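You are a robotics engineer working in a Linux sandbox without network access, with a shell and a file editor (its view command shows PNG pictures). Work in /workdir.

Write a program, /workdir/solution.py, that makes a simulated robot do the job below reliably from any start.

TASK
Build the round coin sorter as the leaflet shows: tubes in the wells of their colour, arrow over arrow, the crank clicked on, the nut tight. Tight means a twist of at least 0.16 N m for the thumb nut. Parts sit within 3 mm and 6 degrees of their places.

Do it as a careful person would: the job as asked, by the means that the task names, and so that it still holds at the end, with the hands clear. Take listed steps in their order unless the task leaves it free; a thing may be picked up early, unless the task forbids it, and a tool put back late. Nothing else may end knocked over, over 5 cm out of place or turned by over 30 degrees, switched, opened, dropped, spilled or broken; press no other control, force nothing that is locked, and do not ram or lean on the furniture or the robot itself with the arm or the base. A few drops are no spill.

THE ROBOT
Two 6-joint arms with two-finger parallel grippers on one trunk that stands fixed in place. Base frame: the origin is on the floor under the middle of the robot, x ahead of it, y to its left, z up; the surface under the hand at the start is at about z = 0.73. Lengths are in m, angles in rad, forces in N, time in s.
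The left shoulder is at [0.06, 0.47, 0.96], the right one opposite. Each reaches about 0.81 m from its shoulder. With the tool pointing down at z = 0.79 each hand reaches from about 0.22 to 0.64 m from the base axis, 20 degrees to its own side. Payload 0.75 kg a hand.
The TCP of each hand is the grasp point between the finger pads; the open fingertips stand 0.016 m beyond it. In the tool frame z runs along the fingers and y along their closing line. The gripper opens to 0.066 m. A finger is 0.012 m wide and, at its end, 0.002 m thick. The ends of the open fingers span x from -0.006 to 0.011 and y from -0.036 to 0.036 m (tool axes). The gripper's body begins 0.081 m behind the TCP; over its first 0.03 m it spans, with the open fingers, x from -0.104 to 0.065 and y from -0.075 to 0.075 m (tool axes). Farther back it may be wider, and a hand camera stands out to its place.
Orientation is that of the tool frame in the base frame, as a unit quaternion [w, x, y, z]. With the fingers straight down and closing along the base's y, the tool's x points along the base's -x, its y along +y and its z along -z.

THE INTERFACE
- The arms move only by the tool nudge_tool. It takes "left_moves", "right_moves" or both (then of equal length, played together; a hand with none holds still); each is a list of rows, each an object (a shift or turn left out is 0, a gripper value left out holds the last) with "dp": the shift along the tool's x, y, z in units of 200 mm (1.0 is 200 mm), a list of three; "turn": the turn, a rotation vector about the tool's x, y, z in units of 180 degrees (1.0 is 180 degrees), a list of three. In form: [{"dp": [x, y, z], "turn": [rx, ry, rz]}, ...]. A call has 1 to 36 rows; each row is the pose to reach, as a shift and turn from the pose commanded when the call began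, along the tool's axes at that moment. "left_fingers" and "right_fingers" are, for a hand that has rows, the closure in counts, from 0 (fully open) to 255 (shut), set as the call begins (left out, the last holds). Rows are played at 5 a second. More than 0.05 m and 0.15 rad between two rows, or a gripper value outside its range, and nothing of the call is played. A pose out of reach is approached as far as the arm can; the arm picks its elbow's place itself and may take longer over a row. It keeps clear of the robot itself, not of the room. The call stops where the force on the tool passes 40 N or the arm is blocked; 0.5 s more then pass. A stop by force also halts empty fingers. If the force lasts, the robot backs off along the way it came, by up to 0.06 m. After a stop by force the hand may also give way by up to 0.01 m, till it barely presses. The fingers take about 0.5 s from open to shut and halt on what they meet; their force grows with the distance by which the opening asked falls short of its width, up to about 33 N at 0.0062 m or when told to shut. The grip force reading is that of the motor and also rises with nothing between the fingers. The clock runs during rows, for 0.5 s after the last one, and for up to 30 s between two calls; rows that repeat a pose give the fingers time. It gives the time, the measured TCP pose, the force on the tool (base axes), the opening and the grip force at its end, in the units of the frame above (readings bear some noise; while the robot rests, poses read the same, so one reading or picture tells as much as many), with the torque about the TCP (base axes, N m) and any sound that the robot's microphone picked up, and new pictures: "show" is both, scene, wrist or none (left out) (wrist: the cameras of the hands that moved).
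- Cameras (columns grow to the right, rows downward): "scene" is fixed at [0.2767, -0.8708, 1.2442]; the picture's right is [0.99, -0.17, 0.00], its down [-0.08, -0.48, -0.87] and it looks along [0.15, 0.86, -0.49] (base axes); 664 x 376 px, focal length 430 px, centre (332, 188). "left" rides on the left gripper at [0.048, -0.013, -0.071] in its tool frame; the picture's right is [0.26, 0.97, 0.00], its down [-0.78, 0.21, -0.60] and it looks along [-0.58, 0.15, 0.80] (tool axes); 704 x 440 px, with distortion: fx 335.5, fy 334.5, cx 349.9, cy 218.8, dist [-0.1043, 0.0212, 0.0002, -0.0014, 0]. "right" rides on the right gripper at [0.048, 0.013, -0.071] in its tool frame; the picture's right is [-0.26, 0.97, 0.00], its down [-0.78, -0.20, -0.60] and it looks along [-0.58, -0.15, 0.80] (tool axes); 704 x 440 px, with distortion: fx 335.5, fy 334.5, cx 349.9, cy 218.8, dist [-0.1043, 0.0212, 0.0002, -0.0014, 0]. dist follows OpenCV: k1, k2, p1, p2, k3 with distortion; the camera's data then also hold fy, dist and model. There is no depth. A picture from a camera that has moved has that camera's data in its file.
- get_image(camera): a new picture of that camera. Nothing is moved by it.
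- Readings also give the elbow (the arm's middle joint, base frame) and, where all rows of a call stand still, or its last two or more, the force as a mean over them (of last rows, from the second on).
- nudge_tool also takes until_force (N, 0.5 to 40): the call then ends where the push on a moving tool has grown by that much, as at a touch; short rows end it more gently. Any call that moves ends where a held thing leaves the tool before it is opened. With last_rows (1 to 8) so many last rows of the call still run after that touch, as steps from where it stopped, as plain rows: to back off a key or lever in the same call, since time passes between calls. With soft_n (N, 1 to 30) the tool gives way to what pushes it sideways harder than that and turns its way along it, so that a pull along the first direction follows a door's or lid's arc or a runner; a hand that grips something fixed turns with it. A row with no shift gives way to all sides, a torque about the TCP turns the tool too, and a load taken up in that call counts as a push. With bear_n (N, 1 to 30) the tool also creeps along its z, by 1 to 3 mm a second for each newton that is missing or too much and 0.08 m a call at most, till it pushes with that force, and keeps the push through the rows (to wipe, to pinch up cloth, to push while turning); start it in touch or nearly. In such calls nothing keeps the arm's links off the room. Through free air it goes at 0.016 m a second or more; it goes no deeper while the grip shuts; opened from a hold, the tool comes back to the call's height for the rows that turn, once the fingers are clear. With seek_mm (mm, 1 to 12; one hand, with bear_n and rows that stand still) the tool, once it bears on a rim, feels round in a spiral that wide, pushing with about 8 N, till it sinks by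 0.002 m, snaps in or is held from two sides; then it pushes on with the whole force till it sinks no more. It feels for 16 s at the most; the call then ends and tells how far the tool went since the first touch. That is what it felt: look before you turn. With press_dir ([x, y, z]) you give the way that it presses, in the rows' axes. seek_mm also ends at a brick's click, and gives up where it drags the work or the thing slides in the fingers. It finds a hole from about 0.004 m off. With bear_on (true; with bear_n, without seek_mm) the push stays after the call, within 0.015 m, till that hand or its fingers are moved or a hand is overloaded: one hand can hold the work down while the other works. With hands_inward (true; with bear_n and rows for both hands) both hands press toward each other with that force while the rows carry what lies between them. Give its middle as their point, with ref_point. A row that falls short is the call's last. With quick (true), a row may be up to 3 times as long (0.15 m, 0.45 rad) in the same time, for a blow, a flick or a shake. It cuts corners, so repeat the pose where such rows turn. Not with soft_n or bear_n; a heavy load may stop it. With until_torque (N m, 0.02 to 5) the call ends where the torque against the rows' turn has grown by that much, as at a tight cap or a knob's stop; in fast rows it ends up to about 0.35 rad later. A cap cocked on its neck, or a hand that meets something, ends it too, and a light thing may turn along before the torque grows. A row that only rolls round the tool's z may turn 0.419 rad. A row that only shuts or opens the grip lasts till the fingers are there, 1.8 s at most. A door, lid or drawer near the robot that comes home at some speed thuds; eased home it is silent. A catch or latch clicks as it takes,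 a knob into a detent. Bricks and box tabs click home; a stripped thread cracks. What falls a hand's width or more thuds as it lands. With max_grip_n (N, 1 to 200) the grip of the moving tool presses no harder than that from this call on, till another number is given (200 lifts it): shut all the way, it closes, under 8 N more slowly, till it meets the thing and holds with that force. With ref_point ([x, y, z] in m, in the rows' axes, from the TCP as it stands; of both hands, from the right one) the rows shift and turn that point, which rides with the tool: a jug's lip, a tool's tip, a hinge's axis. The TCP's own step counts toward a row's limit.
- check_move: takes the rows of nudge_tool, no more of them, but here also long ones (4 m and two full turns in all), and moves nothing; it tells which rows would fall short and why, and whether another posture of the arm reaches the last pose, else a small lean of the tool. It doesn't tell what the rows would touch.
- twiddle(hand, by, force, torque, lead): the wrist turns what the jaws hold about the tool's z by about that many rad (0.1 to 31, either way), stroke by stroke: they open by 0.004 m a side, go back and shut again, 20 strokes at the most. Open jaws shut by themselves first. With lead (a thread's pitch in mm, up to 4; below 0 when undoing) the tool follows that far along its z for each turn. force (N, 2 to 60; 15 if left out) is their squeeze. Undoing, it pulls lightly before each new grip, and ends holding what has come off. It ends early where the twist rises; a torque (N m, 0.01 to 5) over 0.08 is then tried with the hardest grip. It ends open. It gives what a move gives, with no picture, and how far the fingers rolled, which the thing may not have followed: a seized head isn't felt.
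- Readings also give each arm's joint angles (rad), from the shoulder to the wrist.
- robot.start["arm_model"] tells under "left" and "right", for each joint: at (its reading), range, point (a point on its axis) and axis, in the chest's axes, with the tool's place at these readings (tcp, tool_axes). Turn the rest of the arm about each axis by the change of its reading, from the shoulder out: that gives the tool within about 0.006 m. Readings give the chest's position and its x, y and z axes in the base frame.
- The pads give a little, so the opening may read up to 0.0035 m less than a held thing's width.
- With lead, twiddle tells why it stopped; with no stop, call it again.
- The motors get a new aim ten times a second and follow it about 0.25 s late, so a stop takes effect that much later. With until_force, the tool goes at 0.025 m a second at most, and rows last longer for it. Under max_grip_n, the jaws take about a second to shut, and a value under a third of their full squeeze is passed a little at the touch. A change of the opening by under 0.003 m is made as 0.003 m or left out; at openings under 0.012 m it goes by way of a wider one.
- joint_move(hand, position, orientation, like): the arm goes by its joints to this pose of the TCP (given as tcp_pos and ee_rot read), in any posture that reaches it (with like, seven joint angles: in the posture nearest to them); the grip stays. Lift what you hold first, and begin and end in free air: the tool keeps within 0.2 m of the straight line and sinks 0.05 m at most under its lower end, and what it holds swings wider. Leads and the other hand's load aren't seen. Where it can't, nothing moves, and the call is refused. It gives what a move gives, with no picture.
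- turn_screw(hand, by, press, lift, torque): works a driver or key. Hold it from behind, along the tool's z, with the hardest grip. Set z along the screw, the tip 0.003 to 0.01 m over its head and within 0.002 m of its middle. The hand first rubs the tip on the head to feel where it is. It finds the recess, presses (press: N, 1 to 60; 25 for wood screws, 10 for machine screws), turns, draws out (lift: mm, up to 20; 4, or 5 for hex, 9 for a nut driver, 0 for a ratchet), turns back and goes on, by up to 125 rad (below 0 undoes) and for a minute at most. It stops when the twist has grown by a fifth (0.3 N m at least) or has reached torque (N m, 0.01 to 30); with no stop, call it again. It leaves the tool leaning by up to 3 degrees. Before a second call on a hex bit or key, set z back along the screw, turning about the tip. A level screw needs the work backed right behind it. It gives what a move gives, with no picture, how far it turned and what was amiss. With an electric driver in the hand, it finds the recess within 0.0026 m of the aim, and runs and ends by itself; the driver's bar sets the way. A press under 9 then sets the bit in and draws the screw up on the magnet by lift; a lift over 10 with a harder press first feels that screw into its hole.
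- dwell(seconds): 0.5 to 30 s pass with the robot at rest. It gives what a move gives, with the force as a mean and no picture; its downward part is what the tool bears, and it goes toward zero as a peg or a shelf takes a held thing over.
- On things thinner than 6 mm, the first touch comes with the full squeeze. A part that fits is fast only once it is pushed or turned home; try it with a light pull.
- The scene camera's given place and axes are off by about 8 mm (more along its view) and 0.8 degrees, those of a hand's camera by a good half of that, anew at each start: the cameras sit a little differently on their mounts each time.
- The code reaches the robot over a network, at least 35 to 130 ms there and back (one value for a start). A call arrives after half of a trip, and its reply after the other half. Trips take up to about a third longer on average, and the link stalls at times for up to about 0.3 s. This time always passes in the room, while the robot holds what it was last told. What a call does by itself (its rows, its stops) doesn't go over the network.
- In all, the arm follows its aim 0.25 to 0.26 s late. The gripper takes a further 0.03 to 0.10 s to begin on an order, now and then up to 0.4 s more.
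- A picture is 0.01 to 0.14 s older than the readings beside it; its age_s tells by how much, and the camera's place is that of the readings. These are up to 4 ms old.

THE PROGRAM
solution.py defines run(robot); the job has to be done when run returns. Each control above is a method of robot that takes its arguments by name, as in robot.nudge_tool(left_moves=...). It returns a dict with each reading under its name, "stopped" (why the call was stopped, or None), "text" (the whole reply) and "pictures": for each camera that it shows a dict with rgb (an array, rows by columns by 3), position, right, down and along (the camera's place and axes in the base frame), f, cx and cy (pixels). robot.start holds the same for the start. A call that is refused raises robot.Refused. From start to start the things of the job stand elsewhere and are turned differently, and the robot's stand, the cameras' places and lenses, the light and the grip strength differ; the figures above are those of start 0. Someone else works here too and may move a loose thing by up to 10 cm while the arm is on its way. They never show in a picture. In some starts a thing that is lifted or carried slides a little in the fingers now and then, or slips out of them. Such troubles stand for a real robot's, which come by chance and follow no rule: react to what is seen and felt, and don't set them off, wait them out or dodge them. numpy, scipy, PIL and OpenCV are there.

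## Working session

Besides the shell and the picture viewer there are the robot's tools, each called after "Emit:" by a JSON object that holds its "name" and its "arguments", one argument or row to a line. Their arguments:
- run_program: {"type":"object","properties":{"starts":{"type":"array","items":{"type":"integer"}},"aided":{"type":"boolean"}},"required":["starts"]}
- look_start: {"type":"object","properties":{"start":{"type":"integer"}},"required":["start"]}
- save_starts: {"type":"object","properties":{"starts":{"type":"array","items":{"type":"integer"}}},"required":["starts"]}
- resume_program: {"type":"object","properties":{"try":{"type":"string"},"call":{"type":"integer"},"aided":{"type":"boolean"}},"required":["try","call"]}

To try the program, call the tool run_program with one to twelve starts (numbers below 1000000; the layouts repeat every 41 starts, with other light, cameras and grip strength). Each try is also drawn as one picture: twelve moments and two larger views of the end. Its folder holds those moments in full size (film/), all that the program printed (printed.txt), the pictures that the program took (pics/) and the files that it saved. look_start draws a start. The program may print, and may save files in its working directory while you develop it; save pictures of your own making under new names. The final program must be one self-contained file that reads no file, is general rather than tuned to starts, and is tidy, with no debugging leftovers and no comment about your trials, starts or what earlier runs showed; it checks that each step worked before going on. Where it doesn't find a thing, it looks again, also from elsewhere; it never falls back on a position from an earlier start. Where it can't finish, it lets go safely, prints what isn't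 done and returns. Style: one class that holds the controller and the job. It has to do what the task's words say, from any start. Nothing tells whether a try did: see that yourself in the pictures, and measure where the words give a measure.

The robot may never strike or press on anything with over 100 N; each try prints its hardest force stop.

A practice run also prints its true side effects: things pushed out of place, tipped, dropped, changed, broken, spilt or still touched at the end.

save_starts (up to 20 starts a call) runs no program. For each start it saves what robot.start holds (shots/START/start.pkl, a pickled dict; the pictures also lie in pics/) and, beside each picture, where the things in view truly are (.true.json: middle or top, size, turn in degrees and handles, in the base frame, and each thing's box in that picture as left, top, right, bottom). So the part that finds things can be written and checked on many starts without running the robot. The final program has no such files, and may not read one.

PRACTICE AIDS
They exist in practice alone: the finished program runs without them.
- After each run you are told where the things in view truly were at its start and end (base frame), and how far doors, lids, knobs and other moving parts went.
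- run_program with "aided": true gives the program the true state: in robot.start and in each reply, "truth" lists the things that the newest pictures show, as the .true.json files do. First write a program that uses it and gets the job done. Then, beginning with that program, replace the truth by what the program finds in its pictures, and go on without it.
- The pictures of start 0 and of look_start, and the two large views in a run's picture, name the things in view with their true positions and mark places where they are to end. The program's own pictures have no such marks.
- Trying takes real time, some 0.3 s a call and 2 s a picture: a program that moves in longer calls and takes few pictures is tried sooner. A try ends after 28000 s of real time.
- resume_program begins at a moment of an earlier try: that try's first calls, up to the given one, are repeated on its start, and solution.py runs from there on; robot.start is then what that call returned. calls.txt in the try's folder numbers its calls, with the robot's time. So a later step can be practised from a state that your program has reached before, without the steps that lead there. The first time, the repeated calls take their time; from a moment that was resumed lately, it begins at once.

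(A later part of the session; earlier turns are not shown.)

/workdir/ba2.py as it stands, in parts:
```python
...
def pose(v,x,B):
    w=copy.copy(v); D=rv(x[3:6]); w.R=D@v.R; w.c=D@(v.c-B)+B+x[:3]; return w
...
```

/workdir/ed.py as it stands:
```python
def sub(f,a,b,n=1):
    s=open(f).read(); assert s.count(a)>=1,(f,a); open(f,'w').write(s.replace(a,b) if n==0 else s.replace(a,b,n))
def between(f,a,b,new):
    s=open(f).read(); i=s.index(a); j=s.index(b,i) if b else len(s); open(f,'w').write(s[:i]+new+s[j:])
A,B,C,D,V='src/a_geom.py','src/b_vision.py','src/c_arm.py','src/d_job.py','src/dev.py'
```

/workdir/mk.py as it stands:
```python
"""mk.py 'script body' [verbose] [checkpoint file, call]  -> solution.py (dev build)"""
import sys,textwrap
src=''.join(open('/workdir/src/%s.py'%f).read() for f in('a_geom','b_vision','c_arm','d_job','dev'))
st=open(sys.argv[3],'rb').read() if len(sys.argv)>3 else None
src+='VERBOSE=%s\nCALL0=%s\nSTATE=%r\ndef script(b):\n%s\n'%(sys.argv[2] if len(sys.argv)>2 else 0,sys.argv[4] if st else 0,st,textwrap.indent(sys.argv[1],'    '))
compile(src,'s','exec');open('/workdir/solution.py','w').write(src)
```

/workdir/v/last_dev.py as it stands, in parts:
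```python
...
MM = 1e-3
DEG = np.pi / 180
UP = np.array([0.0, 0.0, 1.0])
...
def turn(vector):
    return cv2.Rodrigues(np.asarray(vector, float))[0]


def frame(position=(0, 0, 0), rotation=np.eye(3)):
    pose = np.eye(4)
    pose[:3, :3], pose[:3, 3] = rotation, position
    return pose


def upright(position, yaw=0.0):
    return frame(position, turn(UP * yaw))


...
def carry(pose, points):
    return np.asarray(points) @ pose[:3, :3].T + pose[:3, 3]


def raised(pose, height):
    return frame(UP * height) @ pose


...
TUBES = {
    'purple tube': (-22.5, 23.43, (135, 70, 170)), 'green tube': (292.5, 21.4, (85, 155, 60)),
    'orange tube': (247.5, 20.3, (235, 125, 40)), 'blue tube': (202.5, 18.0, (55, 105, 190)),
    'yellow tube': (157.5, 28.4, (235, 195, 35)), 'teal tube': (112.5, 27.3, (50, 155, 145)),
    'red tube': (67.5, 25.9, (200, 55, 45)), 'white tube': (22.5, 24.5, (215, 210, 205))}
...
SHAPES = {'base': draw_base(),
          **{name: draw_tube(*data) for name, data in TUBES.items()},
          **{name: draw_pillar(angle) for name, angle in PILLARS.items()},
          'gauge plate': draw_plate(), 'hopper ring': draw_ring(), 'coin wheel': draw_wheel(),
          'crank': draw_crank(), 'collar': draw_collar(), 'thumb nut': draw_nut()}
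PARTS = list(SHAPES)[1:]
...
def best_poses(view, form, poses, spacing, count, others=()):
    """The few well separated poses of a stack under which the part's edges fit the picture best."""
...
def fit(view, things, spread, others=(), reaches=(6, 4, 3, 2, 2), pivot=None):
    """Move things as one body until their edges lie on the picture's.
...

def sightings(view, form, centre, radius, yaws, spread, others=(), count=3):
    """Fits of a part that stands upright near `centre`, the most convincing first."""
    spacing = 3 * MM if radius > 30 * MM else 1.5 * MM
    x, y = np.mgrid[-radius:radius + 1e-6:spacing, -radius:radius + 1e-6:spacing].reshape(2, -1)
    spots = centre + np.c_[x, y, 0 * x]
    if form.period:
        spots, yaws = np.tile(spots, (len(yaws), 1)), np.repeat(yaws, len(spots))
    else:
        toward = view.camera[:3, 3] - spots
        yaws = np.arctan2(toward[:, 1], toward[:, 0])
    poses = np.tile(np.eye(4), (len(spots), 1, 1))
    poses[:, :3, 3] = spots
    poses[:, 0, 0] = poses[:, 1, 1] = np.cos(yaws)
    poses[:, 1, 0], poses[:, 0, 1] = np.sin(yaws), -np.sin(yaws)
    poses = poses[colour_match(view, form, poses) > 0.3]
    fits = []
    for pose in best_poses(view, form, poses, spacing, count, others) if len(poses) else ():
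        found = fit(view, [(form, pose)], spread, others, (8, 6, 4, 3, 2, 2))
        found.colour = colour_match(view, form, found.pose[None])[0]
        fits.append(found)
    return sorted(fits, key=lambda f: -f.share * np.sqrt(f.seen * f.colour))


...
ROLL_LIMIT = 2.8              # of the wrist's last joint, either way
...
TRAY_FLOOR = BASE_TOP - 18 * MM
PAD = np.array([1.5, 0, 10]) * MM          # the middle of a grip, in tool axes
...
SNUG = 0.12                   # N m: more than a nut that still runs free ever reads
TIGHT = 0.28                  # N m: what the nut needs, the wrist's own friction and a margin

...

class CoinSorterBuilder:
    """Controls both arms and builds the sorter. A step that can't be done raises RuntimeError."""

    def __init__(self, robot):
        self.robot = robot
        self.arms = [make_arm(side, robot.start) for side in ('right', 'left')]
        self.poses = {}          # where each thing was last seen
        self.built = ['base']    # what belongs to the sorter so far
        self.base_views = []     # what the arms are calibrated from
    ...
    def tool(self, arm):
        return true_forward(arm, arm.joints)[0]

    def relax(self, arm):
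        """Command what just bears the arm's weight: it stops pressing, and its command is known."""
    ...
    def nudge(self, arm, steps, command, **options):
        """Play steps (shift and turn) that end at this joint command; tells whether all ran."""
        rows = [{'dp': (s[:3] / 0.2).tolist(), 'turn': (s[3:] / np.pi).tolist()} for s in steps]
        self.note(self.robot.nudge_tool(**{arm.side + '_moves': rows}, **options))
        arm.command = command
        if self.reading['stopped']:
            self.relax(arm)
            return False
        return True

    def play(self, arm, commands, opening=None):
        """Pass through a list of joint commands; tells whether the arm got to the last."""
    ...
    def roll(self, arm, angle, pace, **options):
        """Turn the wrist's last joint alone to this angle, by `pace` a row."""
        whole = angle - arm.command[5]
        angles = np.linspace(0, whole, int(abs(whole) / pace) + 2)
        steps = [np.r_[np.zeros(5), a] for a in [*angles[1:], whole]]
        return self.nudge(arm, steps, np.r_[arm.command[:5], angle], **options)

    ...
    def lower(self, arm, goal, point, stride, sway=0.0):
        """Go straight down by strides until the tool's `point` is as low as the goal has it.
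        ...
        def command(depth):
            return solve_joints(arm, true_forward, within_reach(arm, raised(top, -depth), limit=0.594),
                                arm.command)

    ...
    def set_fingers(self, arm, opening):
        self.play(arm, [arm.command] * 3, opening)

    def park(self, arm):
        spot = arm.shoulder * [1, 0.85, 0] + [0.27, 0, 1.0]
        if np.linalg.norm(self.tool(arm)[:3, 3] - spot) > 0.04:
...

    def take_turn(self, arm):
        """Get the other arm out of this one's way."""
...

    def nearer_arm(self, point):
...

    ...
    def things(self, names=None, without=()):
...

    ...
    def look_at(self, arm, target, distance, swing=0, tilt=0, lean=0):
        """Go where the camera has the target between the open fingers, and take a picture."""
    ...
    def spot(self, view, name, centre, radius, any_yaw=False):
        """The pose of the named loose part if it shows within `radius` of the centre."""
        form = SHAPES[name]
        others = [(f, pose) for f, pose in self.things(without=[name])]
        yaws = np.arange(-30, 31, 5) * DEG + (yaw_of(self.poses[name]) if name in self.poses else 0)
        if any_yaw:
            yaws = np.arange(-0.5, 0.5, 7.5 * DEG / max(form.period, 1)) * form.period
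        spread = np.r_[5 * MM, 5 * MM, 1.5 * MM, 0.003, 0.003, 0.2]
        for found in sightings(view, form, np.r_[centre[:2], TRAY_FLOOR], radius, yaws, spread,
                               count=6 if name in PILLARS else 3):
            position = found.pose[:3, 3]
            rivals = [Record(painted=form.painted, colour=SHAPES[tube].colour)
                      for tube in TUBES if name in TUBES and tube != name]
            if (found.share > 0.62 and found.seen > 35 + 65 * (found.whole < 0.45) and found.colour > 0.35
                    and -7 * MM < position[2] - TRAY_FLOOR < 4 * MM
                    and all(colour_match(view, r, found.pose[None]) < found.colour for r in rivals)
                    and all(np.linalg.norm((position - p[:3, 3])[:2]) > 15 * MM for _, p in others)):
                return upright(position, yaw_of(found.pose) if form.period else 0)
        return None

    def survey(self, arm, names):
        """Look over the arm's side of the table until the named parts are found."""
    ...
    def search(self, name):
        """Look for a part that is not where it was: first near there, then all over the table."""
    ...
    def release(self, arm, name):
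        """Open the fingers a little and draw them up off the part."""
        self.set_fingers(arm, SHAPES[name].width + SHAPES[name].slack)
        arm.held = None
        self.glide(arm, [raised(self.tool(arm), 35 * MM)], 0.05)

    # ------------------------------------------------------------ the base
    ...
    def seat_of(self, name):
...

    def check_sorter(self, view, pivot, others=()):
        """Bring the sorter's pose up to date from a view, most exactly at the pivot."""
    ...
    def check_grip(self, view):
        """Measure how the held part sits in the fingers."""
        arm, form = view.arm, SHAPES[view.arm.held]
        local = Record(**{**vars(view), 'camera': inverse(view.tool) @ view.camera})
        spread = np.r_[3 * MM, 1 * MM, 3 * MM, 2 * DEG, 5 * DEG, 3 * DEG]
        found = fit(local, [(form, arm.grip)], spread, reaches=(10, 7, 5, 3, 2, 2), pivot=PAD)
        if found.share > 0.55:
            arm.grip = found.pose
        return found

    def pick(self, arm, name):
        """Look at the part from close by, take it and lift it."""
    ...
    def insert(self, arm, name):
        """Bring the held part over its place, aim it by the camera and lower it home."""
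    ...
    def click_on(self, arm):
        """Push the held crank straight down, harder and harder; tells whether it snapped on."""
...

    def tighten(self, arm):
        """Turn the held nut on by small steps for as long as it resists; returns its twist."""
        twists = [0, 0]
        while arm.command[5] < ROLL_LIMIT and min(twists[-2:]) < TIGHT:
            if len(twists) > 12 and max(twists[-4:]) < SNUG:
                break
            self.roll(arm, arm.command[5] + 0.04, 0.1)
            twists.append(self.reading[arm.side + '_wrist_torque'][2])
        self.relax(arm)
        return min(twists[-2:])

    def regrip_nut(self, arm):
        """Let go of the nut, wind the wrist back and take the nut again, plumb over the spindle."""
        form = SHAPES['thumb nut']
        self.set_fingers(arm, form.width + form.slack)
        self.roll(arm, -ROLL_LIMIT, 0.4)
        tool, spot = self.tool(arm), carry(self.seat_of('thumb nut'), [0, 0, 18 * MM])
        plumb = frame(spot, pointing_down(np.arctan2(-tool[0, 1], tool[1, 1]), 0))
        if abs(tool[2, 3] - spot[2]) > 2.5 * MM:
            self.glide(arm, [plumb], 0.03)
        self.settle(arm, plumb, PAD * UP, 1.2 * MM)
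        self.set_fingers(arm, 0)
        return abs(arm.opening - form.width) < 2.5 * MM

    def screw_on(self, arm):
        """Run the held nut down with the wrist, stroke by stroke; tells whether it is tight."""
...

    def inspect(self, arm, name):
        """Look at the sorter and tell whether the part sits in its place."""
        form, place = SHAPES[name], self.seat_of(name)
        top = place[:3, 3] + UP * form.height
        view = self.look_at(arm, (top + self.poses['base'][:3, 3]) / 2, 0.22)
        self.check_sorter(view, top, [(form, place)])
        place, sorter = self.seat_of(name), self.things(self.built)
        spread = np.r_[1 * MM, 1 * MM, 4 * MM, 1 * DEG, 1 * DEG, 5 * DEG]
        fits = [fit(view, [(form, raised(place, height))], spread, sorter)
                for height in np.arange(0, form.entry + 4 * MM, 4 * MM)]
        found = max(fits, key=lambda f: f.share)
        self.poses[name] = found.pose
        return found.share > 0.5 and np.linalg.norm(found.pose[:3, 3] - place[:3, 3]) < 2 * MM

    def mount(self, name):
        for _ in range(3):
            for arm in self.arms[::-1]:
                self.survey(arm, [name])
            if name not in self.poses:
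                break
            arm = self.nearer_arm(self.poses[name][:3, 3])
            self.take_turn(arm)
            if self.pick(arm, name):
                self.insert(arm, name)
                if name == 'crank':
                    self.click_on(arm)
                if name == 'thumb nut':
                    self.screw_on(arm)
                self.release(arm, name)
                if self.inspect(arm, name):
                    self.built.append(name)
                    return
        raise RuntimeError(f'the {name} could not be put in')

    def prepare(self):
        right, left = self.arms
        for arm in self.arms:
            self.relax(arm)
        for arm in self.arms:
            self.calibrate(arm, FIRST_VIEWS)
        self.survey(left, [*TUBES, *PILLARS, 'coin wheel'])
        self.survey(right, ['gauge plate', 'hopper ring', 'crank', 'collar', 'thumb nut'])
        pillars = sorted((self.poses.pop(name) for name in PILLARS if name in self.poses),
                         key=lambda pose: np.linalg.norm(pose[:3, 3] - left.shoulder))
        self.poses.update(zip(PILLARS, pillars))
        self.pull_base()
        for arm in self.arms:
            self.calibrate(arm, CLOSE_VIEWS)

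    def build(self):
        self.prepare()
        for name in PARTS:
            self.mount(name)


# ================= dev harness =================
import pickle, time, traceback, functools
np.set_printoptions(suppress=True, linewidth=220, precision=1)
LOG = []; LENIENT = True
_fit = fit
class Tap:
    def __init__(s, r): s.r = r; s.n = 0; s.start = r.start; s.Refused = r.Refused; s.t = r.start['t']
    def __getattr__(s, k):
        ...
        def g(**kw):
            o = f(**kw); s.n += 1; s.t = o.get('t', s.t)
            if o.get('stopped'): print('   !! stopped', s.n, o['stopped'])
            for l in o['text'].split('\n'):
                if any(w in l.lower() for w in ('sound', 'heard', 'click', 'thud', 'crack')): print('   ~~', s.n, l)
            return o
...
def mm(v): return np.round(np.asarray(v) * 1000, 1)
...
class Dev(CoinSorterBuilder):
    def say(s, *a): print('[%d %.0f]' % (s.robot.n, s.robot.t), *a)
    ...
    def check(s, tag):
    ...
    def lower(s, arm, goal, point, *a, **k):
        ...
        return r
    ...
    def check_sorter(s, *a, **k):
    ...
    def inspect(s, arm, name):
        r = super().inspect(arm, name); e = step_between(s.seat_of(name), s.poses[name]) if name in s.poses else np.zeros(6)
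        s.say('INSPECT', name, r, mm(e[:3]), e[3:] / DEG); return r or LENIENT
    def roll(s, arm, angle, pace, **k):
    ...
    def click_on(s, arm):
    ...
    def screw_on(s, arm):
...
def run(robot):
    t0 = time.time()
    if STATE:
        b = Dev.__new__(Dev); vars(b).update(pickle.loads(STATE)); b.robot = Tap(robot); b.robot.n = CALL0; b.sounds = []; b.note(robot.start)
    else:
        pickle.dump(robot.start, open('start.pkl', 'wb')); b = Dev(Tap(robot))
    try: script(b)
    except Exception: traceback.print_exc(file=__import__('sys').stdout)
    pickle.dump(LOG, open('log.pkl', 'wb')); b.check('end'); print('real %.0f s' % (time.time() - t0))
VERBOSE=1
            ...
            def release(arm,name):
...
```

```bash
cd /workdir && cat > e1.py <<'E'
from ed import *
sub(D,"TIGHT = 0.28 ","TIGHT = 0.24 ")
between(D,"    def tighten(self, arm):","    def regrip_nut(",'''    def tighten(self, arm):
        """Turn the held nut on by small steps and return the twist that it takes.

        Only a few steps follow once it resists: the fingers would wring themselves off it.
        """
        twists = [0, 0]
        while (arm.command[5] < ROLL_LIMIT and min(twists[-2:]) < TIGHT and len(twists) < 16
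               and sum(twist > SNUG for twist in twists) < 4):
            self.roll(arm, arm.command[5] + 0.04, 0.1)
            twists.append(self.reading[arm.side + '_wrist_torque'][2])
        return min(twists[-2:])

''')
sub(D,"[0, 0, 18 * MM])","[0, 0, 17 * MM])")
sub(D,'''class CoinSorterBuilder:''','''class Slipped(RuntimeError):
    """The held part has left the fingers."""


class CoinSorterBuilder:''')
sub(D,"""        if self.reading['stopped']:
            self.relax(arm)
            return False
        return True

    def play(""","""        stopped = self.reading['stopped']
        if stopped:
            self.relax(arm)
        if arm.held and (arm.opening < SHAPES[arm.held].width / 4 or 'left the tool' in str(stopped)):
            name, arm.held = arm.held, None
            self.poses[name] = upright((*self.tool(arm)[:2, 3], TRAY_FLOOR))
            raise Slipped(f'the {name} slipped out of the fingers')
        return not stopped

    def play(""")
sub(D,"""        self.set_fingers(arm, SHAPES[name].width + SHAPES[name].slack)
        arm.held = None
""","""        arm.held = None
        self.set_fingers(arm, SHAPES[name].width + SHAPES[name].slack)
""")
sub(D,"sightings(view, form, np.r_[centre[:2], TRAY_FLOOR], radius","sightings(view, form, centre, radius")
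sub(D,"position[2] - TRAY_FLOOR < 4 * MM","position[2] - centre[2] < 4 * MM")
sub(D,"and all(np.linalg.norm((position - p[:3, 3])[:2]) > 15 * MM for _, p in others)):","and all(np.linalg.norm(position - p[:3, 3]) > 15 * MM for _, p in others)):")
sub(D,"""        others = [(f, pose) for f, pose in self.things(without=[name])]
""","""        others = self.things(without=[name, *self.built[1:]] if name in PARTS[-6:] else [name])
""")
sub(D,"""        found = fit(local, [(form, arm.grip)], spread, reaches=(10, 7, 5, 3, 2, 2), pivot=PAD)
        if found.share > 0.55:
""","""
        def fit_from(grip):
            return fit(local, [(form, grip)], spread, reaches=(10, 7, 5, 3, 2, 2), pivot=PAD)

        found = fit_from(arm.grip)
        if found.share < 0.8:
            slides = np.array([frame(PAD + np.array([x, 0, z]) * MM, turn([0, pitch * DEG, 0]))
                               for pitch in range(-24, 25, 3) for x in range(-8, 9) for z in range(-14, 15)])
            guesses = best_poses(local, form, slides @ frame(-PAD) @ arm.grip, 0.8 * MM, 4)
            best = max(map(fit_from, guesses), key=lambda f: f.share, default=found)
            found = best if best.share > found.share + 0.1 else found
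        if found.share > 0.55:
""")
between(D,"    def inspect(self, arm, name):","    def prepare(",'''    def inspect(self, arm, name):
        """Look at the sorter and tell whether the part sits in its place; None if it isn't seen."""
        form = SHAPES[name]
        spread = np.r_[1 * MM, 1 * MM, 4 * MM, 1 * DEG, 1 * DEG, 5 * DEG]
        for swing in (0, 50, -50):
            top = carry(self.seat_of(name), UP * form.height)
            view = self.look_at(arm, (top + self.poses['base'][:3, 3]) / 2, 0.22, swing)
            self.check_sorter(view, top, [(form, self.seat_of(name))])
            place, sorter = self.seat_of(name), self.things(self.built)
            guesses = [raised(place, height) for height in np.arange(0, form.entry + 4 * MM, 4 * MM)]
            if form.thread:
                guesses = [guess @ upright((0, 0, 0), a * DEG) for guess in guesses for a in (0, 10, 20)]
            found = max((fit(view, [(form, guess)], spread, sorter) for guess in guesses),
                        key=lambda f: f.share)
            if found.share > 0.5:
                self.poses[name] = found.pose
                return np.linalg.norm(found.pose[:3, 3] - place[:3, 3]) < 2.2 * MM
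        return None

    def fit_part(self, name):
        """One attempt to take the part and put it in; tells whether it then sits in its place."""
        arm = self.nearer_arm(self.poses[name][:3, 3])
        self.take_turn(arm)
        if not self.pick(arm, name):
            return False
        self.insert(arm, name)
        if name == 'crank' and not self.click_on(arm):
            self.release(arm, name)
            return False
        if name == 'thumb nut':
            arm.held = None
            if not self.screw_on(arm):
                self.release(arm, name)
                raise RuntimeError('the thumb nut did not come tight')
        self.release(arm, name)
        return self.inspect(arm, name)

    def mount(self, name):
        for arm in self.arms[::-1]:
            self.survey(arm, [name])
        for _ in range(5 if name in self.poses else 0):
            try:
                if self.fit_part(name):
                    self.built.append(name)
                    return
            except Slipped:
                self.search(name)
        raise RuntimeError(f'the {name} could not be put in')

''')
sub(D,"""            self.mount(name)
""","""            self.mount(name)
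        for arm in self.arms:
            self.park(arm)
""")
sub(V,"LOG = []; LENIENT = True","""LOG = []; LENIENT = False
import builtins
_out = open('log.txt', 'w')
def print(*a, **k): builtins.print(*a, file=_out, flush=True)""")
sub(V,"""    except Exception: traceback.print_exc(file=__import__('sys').stdout)
    pickle.dump(LOG, open('log.pkl', 'wb')); b.check('end'); print('real %.0f s' % (time.time() - t0))""",
"""    except Exception as e: traceback.print_exc(file=_out); builtins.print('FAILED', repr(e)[:200])
    pickle.dump(LOG, open('log.pkl', 'wb')); b.check('end'); builtins.print('real %.0f s' % (time.time() - t0), 'built', len(b.built))""")
sub(V,"s.say('INSPECT', name, r, mm(e[:3]), e[3:] / DEG); return r or LENIENT","s.say('INSPECT', name, r, mm(e[:3]), e[3:] / DEG, 'real %.0f' % (time.time() - T0)); return r or LENIENT")
sub(V,"_fit = fit\n","T0 = time.time()\n")
sub(V,"if any(w in l.lower() for w in ('sound', 'heard', 'click', 'thud', 'crack')): print('   ~~', s.n, l)","if l.startswith('heard'): print('   ~~', s.n, l)")
E
python3 e1.py; cat > x1.py <<'E'
b.prepare()
for n in PARTS:
    try: b.mount(n)
    except RuntimeError as e:
        traceback.print_exc(file=_out); builtins.print('FAIL',e)
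        if n not in TUBES or any(a.held for a in b.arms): break
        b.built.append(n); b.poses[n]=b.seat_of(n)
for a in b.arms: b.park(a)
E
python3 mk.py "$(cat x1.py)" 1
```

```text
(no output)
```

Emit:
{"name": "run_program", "arguments": {
  "starts": [1,2,4,5]
}}

```text
start 1: the program ran to its end; ended at 420 s after 223 calls; force stops 0; side effects: none; picture: runs/017_start1/film.png
truly, at the start (base frame, m): round coin sorter base middle [0.519, -0.094, 0.741], turned -89.0 degrees; five pence tube middle [0.45, 0.278, 0.771], turned -90.0 degrees; one penny tube middle [0.37, 0.344, 0.771], turned -90.0 degrees; twenty pence tube middle [0.45, 0.146, 0.771], turned -90.0 degrees; one pound tube middle [0.37, 0.212, 0.771], turned -90.0 degrees; ten pence tube middle [0.45, 0.344, 0.771], turned -90.0 degrees; two pence tube middle [0.37, 0.278, 0.771], turned -90.0 degrees; fifty pence tube middle [0.37, 0.146, 0.771], turned -90.0 degrees; two pound tube middle [0.45, 0.212, 0.771], turned -90.0 degrees; pillar middle [0.555, 0.2, 0.78], turned -90.0 degrees; pillar middle [0.62, 0.2, 0.78], turned -90.0 degrees; pillar middle [0.555, 0.14, 0.78], turned -90.0 degrees; pillar middle [0.62, 0.14, 0.78], turned -90.0 degrees; gauge plate middle [0.561, -0.322, 0.766], turned -89.0 degrees; hopper ring middle [0.39, -0.428, 0.746], turned -89.0 degrees; coin wheel middle [0.59, 0.307, 0.747], turned -90.0 degrees
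truly, at the end (base frame, m): round coin sorter base middle [0.577, -0.09, 0.741], turned -92.0 degrees; five pence tube middle [0.45, 0.278, 0.771], turned -90.0 degrees; one penny tube middle [0.37, 0.344, 0.771], turned -90.0 degrees; twenty pence tube middle [0.449, 0.144, 0.771], turned -88.0 degrees; one pound tube middle [0.37, 0.212, 0.771], turned -90.0 degrees; ten pence tube middle [0.45, 0.344, 0.771], turned -90.0 degrees; two pence tube middle [0.37, 0.278, 0.771], turned -90.0 degrees; fifty pence tube middle [0.37, 0.146, 0.771], turned -90.0 degrees; two pound tube middle [0.45, 0.212, 0.771], turned -90.0 degrees; pillar middle [0.555, 0.2, 0.78], turned -90.0 degrees; pillar middle [0.62, 0.2, 0.78], turned -90.0 degrees; pillar middle [0.555, 0.14, 0.78], turned -90.0 degrees; pillar middle [0.62, 0.14, 0.78], turned -90.0 degrees; gauge plate middle [0.561, -0.322, 0.766], turned -89.0 degrees; hopper ring middle [0.39, -0.428, 0.746], turned -89.0 degrees; coin wheel middle [0.59, 0.307, 0.747], turned -90.0 degrees
FAIL the purple tube could not be put in
FAILED Refused('row 4 steps farther than a row can; nothing moved')
real 657 s built 2

start 2: the program ran to its end; ended at 803 s after 488 calls; force stops 0; side effects: none; picture: runs/017_start2/film.png
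truly, at the start (base frame, m): round coin sorter base middle [0.465, 0.065, 0.741], turned -93.0 degrees; five pence tube middle [0.4, 0.428, 0.771], turned -90.0 degrees; one penny tube middle [0.32, 0.494, 0.771], turned -90.0 degrees; twenty pence tube middle [0.4, 0.296, 0.771], turned -90.0 degrees; one pound tube middle [0.32, 0.362, 0.771], turned -90.0 degrees; ten pence tube middle [0.4, 0.494, 0.771], turned -90.0 degrees; two pence tube middle [0.32, 0.428, 0.771], turned -90.0 degrees; fifty pence tube middle [0.32, 0.296, 0.771], turned -90.0 degrees; two pound tube middle [0.4, 0.362, 0.771], turned -90.0 degrees; pillar middle [0.505, 0.35, 0.78], turned -90.0 degrees; pillar middle [0.57, 0.35, 0.78], turned -90.0 degrees; pillar middle [0.505, 0.29, 0.78], turned -90.0 degrees; pillar middle [0.57, 0.29, 0.78], turned -90.0 degrees; gauge plate middle [0.51, -0.177, 0.766], turned -89.0 degrees; hopper ring middle [0.339, -0.283, 0.746], turned -89.0 degrees; coin wheel middle [0.54, 0.457, 0.747], turned -90.0 degrees
truly, at the end (base frame, m): round coin sorter base middle [0.35, 0.023, 0.741], turned -91.0 degrees; five pence tube middle [0.305, 0.003, 0.773], turned -91.0 degrees; one penny tube middle [0.332, -0.025, 0.773], turned -91.0 degrees; twenty pence tube middle [0.371, -0.025, 0.773], turned -91.0 degrees; one pound tube middle [0.4, 0.002, 0.773], turned -90.0 degrees; ten pence tube middle [0.401, 0.042, 0.773], turned -91.0 degrees; two pence tube middle [0.374, 0.07, 0.773], turned -91.0 degrees; fifty pence tube middle [0.334, 0.07, 0.773], turned -90.0 degrees; two pound tube middle [0.305, 0.043, 0.773], turned -90.0 degrees; pillar middle [0.414, -0.04, 0.784], turned -90.0 degrees; pillar middle [0.29, -0.039, 0.784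], turned -91.0 degrees; pillar middle [0.416, 0.084, 0.784], turned -91.0 degrees; pillar middle [0.57, 0.29, 0.78], turned -90.0 degrees; gauge plate middle [0.51, -0.177, 0.766], turned -89.0 degrees; hopper ring middle [0.339, -0.283, 0.746], turned -89.0 degrees; coin wheel middle [0.54, 0.457, 0.747], turned -90.0 degrees
FAIL the third pillar could not be put in
real 1491 s built 11

start 4: the program ran to its end; ended at 892 s after 540 calls; force stops 0; side effects: none; picture: runs/017_start4/film.png
truly, at the start (base frame, m): round coin sorter base middle [0.436, 0.07, 0.741], turned -76.0 degrees; five pence tube middle [0.4, 0.428, 0.771], turned -90.0 degrees; one penny tube middle [0.32, 0.494, 0.771], turned -90.0 degrees; twenty pence tube middle [0.4, 0.296, 0.771], turned -90.0 degrees; one pound tube middle [0.32, 0.362, 0.771], turned -90.0 degrees; ten pence tube middle [0.4, 0.494, 0.771], turned -90.0 degrees; two pence tube middle [0.32, 0.428, 0.771], turned -90.0 degrees; fifty pence tube middle [0.32, 0.296, 0.771], turned -90.0 degrees; two pound tube middle [0.4, 0.362, 0.771], turned -90.0 degrees; pillar middle [0.505, 0.35, 0.78], turned -90.0 degrees; pillar middle [0.57, 0.35, 0.78], turned -90.0 degrees; pillar middle [0.505, 0.29, 0.78], turned -90.0 degrees; pillar middle [0.57, 0.29, 0.78], turned -90.0 degrees; gauge plate middle [0.525, -0.206, 0.766], turned -92.0 degrees; hopper ring middle [0.347, -0.301, 0.746], turned -92.0 degrees; coin wheel middle [0.54, 0.457, 0.747], turned -90.0 degrees
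truly, at the end (base frame, m): round coin sorter base middle [0.369, 0.023, 0.741], turned -91.0 degrees; five pence tube middle [0.322, 0.004, 0.773], turned -91.0 degrees; one penny tube middle [0.351, -0.026, 0.773], turned -90.0 degrees; twenty pence tube middle [0.391, -0.025, 0.773], turned -91.0 degrees; one pound tube middle [0.419, 0.003, 0.773], turned -90.0 degrees; ten pence tube middle [0.42, 0.042, 0.773], turned -87.0 degrees; two pence tube middle [0.391, 0.071, 0.773], turned -91.0 degrees; fifty pence tube middle [0.352, 0.071, 0.773], turned -90.0 degrees; two pound tube middle [0.324, 0.043, 0.773], turned -90.0 degrees; pillar middle [0.433, -0.04, 0.784], turned -94.0 degrees; pillar middle [0.308, -0.039, 0.784], turned -92.0 degrees; pillar middle [0.434, 0.084, 0.784], turned -86.0 degrees; pillar middle [0.31, 0.085, 0.784], turned -96.0 degrees; gauge plate middle [0.363, 0.023, 0.848], turned -91.0 degrees; hopper ring middle [0.372, 0.023, 0.832], turned -91.0 degrees; coin wheel middle [0.372, 0.023, 0.833], turned -92.0 degrees
FAIL the thumb nut did not come tight
real 1792 s built 18

start 5: the program ran to its end; ended at 834 s after 536 calls; force stops 0; side effects: none; picture: runs/017_start5/film.png
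truly, at the start (base frame, m): round coin sorter base middle [0.486, -0.034, 0.741], turned -75.0 degrees; five pence tube middle [0.45, 0.328, 0.771], turned -90.0 degrees; one penny tube middle [0.37, 0.394, 0.771], turned -90.0 degrees; twenty pence tube middle [0.45, 0.196, 0.771], turned -90.0 degrees; one pound tube middle [0.37, 0.262, 0.771], turned -90.0 degrees; ten pence tube middle [0.45, 0.394, 0.771], turned -90.0 degrees; two pence tube middle [0.37, 0.328, 0.771], turned -90.0 degrees; fifty pence tube middle [0.37, 0.196, 0.771], turned -90.0 degrees; two pound tube middle [0.45, 0.262, 0.771], turned -90.0 degrees; pillar middle [0.555, 0.25, 0.78], turned -90.0 degrees; pillar middle [0.62, 0.25, 0.78], turned -90.0 degrees; pillar middle [0.555, 0.19, 0.78], turned -90.0 degrees; pillar middle [0.62, 0.19, 0.78], turned -90.0 degrees; gauge plate middle [0.563, -0.262, 0.766], turned -88.0 degrees; hopper ring middle [0.392, -0.369, 0.746], turned -88.0 degrees; coin wheel middle [0.59, 0.357, 0.747], turned -90.0 degrees
truly, at the end (base frame, m): round coin sorter base middle [0.41, -0.043, 0.741], turned -93.0 degrees; five pence tube middle [0.363, -0.06, 0.773], turned -89.0 degrees; one penny tube middle [0.391, -0.09, 0.773], turned -96.0 degrees; twenty pence tube middle [0.43, -0.092, 0.773], turned -91.0 degrees; one pound tube middle [0.459, -0.066, 0.773], turned -90.0 degrees; ten pence tube middle [0.462, -0.026, 0.773], turned -93.0 degrees; two pence tube middle [0.434, 0.004, 0.773], turned -92.0 degrees; fifty pence tube middle [0.395, 0.005, 0.773], turned -93.0 degrees; two pound tube middle [0.366, -0.021, 0.773], turned -91.0 degrees; pillar middle [0.472, -0.108, 0.784], turned -93.0 degrees; pillar middle [0.348,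 -0.102, 0.784], turned -94.0 degrees; pillar middle [0.478, 0.016, 0.784], turned -95.0 degrees; pillar middle [0.354, 0.022, 0.784], turned -101.0 degrees; gauge plate middle [0.563, -0.262, 0.766], turned -88.0 degrees; hopper ring middle [0.392, -0.369, 0.746], turned -88.0 degrees; coin wheel middle [0.591, 0.354, 0.747], turned -90.0 degrees
FAIL the fourth pillar could not be put in
real 1598 s built 12
```

```bash
cd /workdir; grep -v -E 'settle|lower|plan |  base ' runs/017_start1/log.txt | cut -c1-200 | head -90
```

```text
[13 26] cal right misfit 2.2 [-0.  -0.6 -0.4  2.3  0.8 -2.5] [-3.2  0.2 -1.1] [ 0.2  0.2 -0. ] [-17.4   5.2  -4.6  -3.9] [ 0.   0.  -4.5] gains [ 85.  99. 116.] [516.2 -86.7 752. ] y1.6 l0.0
[24 54] cal left misfit 2.2 [-0.2  0.2 -0.1  0.   0.7  1.5] [ 2.  -1.6 -0.7] [ 0.   0.4 -0. ] [-1.6  3.1  0.2  1.8] [-0.3  0.6  1.4] gains [ 91.  99. 110.] [520.6 -92.3 752. ] y1.0 l0.0
[26 59]   spot purple tube [368.3 213.1 732.9] y0.0 l0.0 
[26 59]   spot green tube [448.3 146.6 733. ] y0.0 l0.0 
[26 59]   spot orange tube [368.9 346.1 733.1] y0.0 l0.0 
[26 59]   spot yellow tube [449.2 212.9 732.5] y0.0 l0.0 
[26 59]   spot red tube [369.  279.7 732.8] y0.0 l0.0 
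[26 59]   spot first pillar [552.8 200.4 733.7] y0.0 l0.0 
[26 59]   spot second pillar [552.9 140.2 733.3] y0.0 l0.0 
[26 59]   spot coin wheel [587.6 307.5 734.4] y-0.3 l0.0 
[28 63]   spot blue tube [448.5 280.1 733.1] y0.0 l0.0 
[28 63]   spot white tube [448.5 346.2 733.2] y0.0 l0.0 
[28 63]   spot third pillar [618.1 200.9 732.9] y0.0 l0.0 
[28 63]   spot fourth pillar [616.9 141.4 733.7] y0.0 l0.0 
[34 72]   spot teal tube [366.1 146.9 734. ] y0.0 l0.0 
[37 76]   spot gauge plate [ 569.7 -320.2  737.4] y1.1 l0.0 
[37 76]   spot hopper ring [ 390.4 -426.   735. ] y1.1 l0.0 
[37 76]   spot crank [ 432.7 -262.9  734.8] y1.4 l0.0 
[37 76]   spot collar [ 352.5 -284.5  735.3] y0.0 l0.0 
[39 82]   spot thumb nut [ 570.9 -460.4  735.5] y-29.1 l0.0 
[39 82] spot for base [411.2 -39.1 752. ] y0.0 l0.0
[41 85]   sorter n543 s0.98 d[-0.   0.5 -0. ] r[-0.  -0.1  0. ]
[48 95]   grasp base False 17.3 14.0
[54 106]   sorter n542 s0.98 d[ 0.5  0.  -0. ] r[-0. -0. -0.]
[60 114]   grasp base False 17.3 14.0
[66 126]   sorter n543 s0.97 d[-0.1 -0.2 -0. ] r[ 0.  0. -0.]
[70 132]   grasp base False 25.7 14.0
[86 171] cal right misfit 3.6 [-0.6 -0.4 -0.1  2.3  0.6 -2.5] [-3.1 -0.1  1.3] [ 0.2  0.3 -0. ] [-8.4  4.5 -5.3 -7.1] [ 0.3 -0.5 -1.5] gains [ 86.  99. 115.] [578.8 -88.8 752. ] y-2.3 l0.0
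[99 215] cal left misfit 3.6 [-0.2  0.2  0.1  0.   0.7  1.6] [ 1.9 -1.9 -0.7] [ 0.   0.4 -0. ] [ 1.   6.6 -2.8  2.3] [-0.3  0.9  0.7] gains [ 90. 100. 110.] [578.3 -88.5 752. ] y-2.3 l0.0
[99 215] == checkpoint purple tube
[101 223]   spot purple tube [367.4 212.9 732.6] y0.0 l0.0 [-1.  -0.3 -0.3]
[111 234]   grasp purple tube False 42.0 29.6
[115 237]   spot purple tube [367.7 213.3 732.7] y0.0 l0.0 [0.3 0.4 0.1]
[125 260]   grasp purple tube False 42.0 29.6
[129 266]   spot purple tube [367.4 213.5 732.5] y0.0 l0.0 [-0.2  0.3 -0.2]
[139 287]   grasp purple tube False 42.0 29.6
[143 293]   spot purple tube [367.2 213.5 733. ] y0.0 l0.0 [-0.2 -0.1  0.5]
[153 312]   grasp purple tube False 42.0 29.6
[157 317]   spot purple tube [367.3 213.1 732.9] y0.0 l0.0 [ 0.1 -0.4 -0.1]
[167 334]   grasp purple tube False 42.0 29.6
Traceback (most recent call last):
  File "solution.py", line 1332, in script
    try: b.mount(n)
         ~~~~~~~^^^
  File "solution.py", line 1316, in mount
    s.check(name); super().mount(name)
                   ~~~~~~~~~~~~~^^^^^^
  File "solution.py", line 1205, in mount
    raise RuntimeError(f'the {name} could not be put in')
RuntimeError: the purple tube could not be put in
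[169 338] == checkpoint green tube
[171 340]   spot green tube [448.4 147.  732.8] y0.0 l0.0 [ 0.1  0.4 -0.2]
[181 358]   grasp green tube False 39.9 27.6
[185 364]   spot green tube [448.2 146.7 732.6] y0.0 l0.0 [-0.3 -0.3 -0.2]
[196 382]   grasp green tube False 40.1 27.6
[200 388]   spot green tube [448.1 145.5 732.4] y0.0 l0.0 [-0.1 -1.2 -0.2]
[210 403]   grasp green tube False 40.1 27.6
[214 407]   spot green tube None 
[220 416]   spot green tube [448.1 146.2 732.5] y0.0 l0.0 
[222 420]   spot green tube None 
Traceback (most recent call last):
  File "solution.py", line 1323, in run
    try: script(b)
         ~~~~~~^^^
  File "solution.py", line 1332, in script
    try: b.mount(n)
         ~~~~~~~^^^
  File "solution.py", line 1316, in mount
    s.check(name); super().mount(name)
                   ~~~~~~~~~~~~~^^^^^^
  File "solution.py", line 1200, in mount
    if self.fit_part(name):
       ~~~~~~~~~~~~~^^^^^^
  File "solution.py", line 1181, in fit_part
    if not self.pick(arm, name):
           ~~~~~~~~~^^^^^^^^^^^
  File "solution.py", line 1077, in pick
    self.search(name)
    ~~~~~~~~~~~^^^^^^
  File "solution.py", line 867, in search
    pose = self.spot(self.look_at(arm, aim, 0.3), name, aim, 0.13, any_yaw=True)
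                     ~~~~~~~~~~~~^^^^^^^^^^^^^^^
  File "solution.py", line 822, in look_at
    self.travel(arm, within_reach(arm, pose, np.asarray(target)), WIDE_OPEN)
    ~~~~~~~~~~~^^^^^^^^^^^^^^^^^^^^^^^^^^^^^^^^^^^^^^^^^^^^^^^^^^^^^^^^^^^^^
  File "solution.py", line 740, in travel
    if not self.glide(arm, route + [goal], 0.16, opening=opening):
           ~~~~~~~~~~^^^^^^^^^^^^^^^^^^^^^^^^^^^^^^^^^^^^^^^^^^^^
  File "solution.py", line 731, in glide
    return self.follow(arm, path, free, opening)
```

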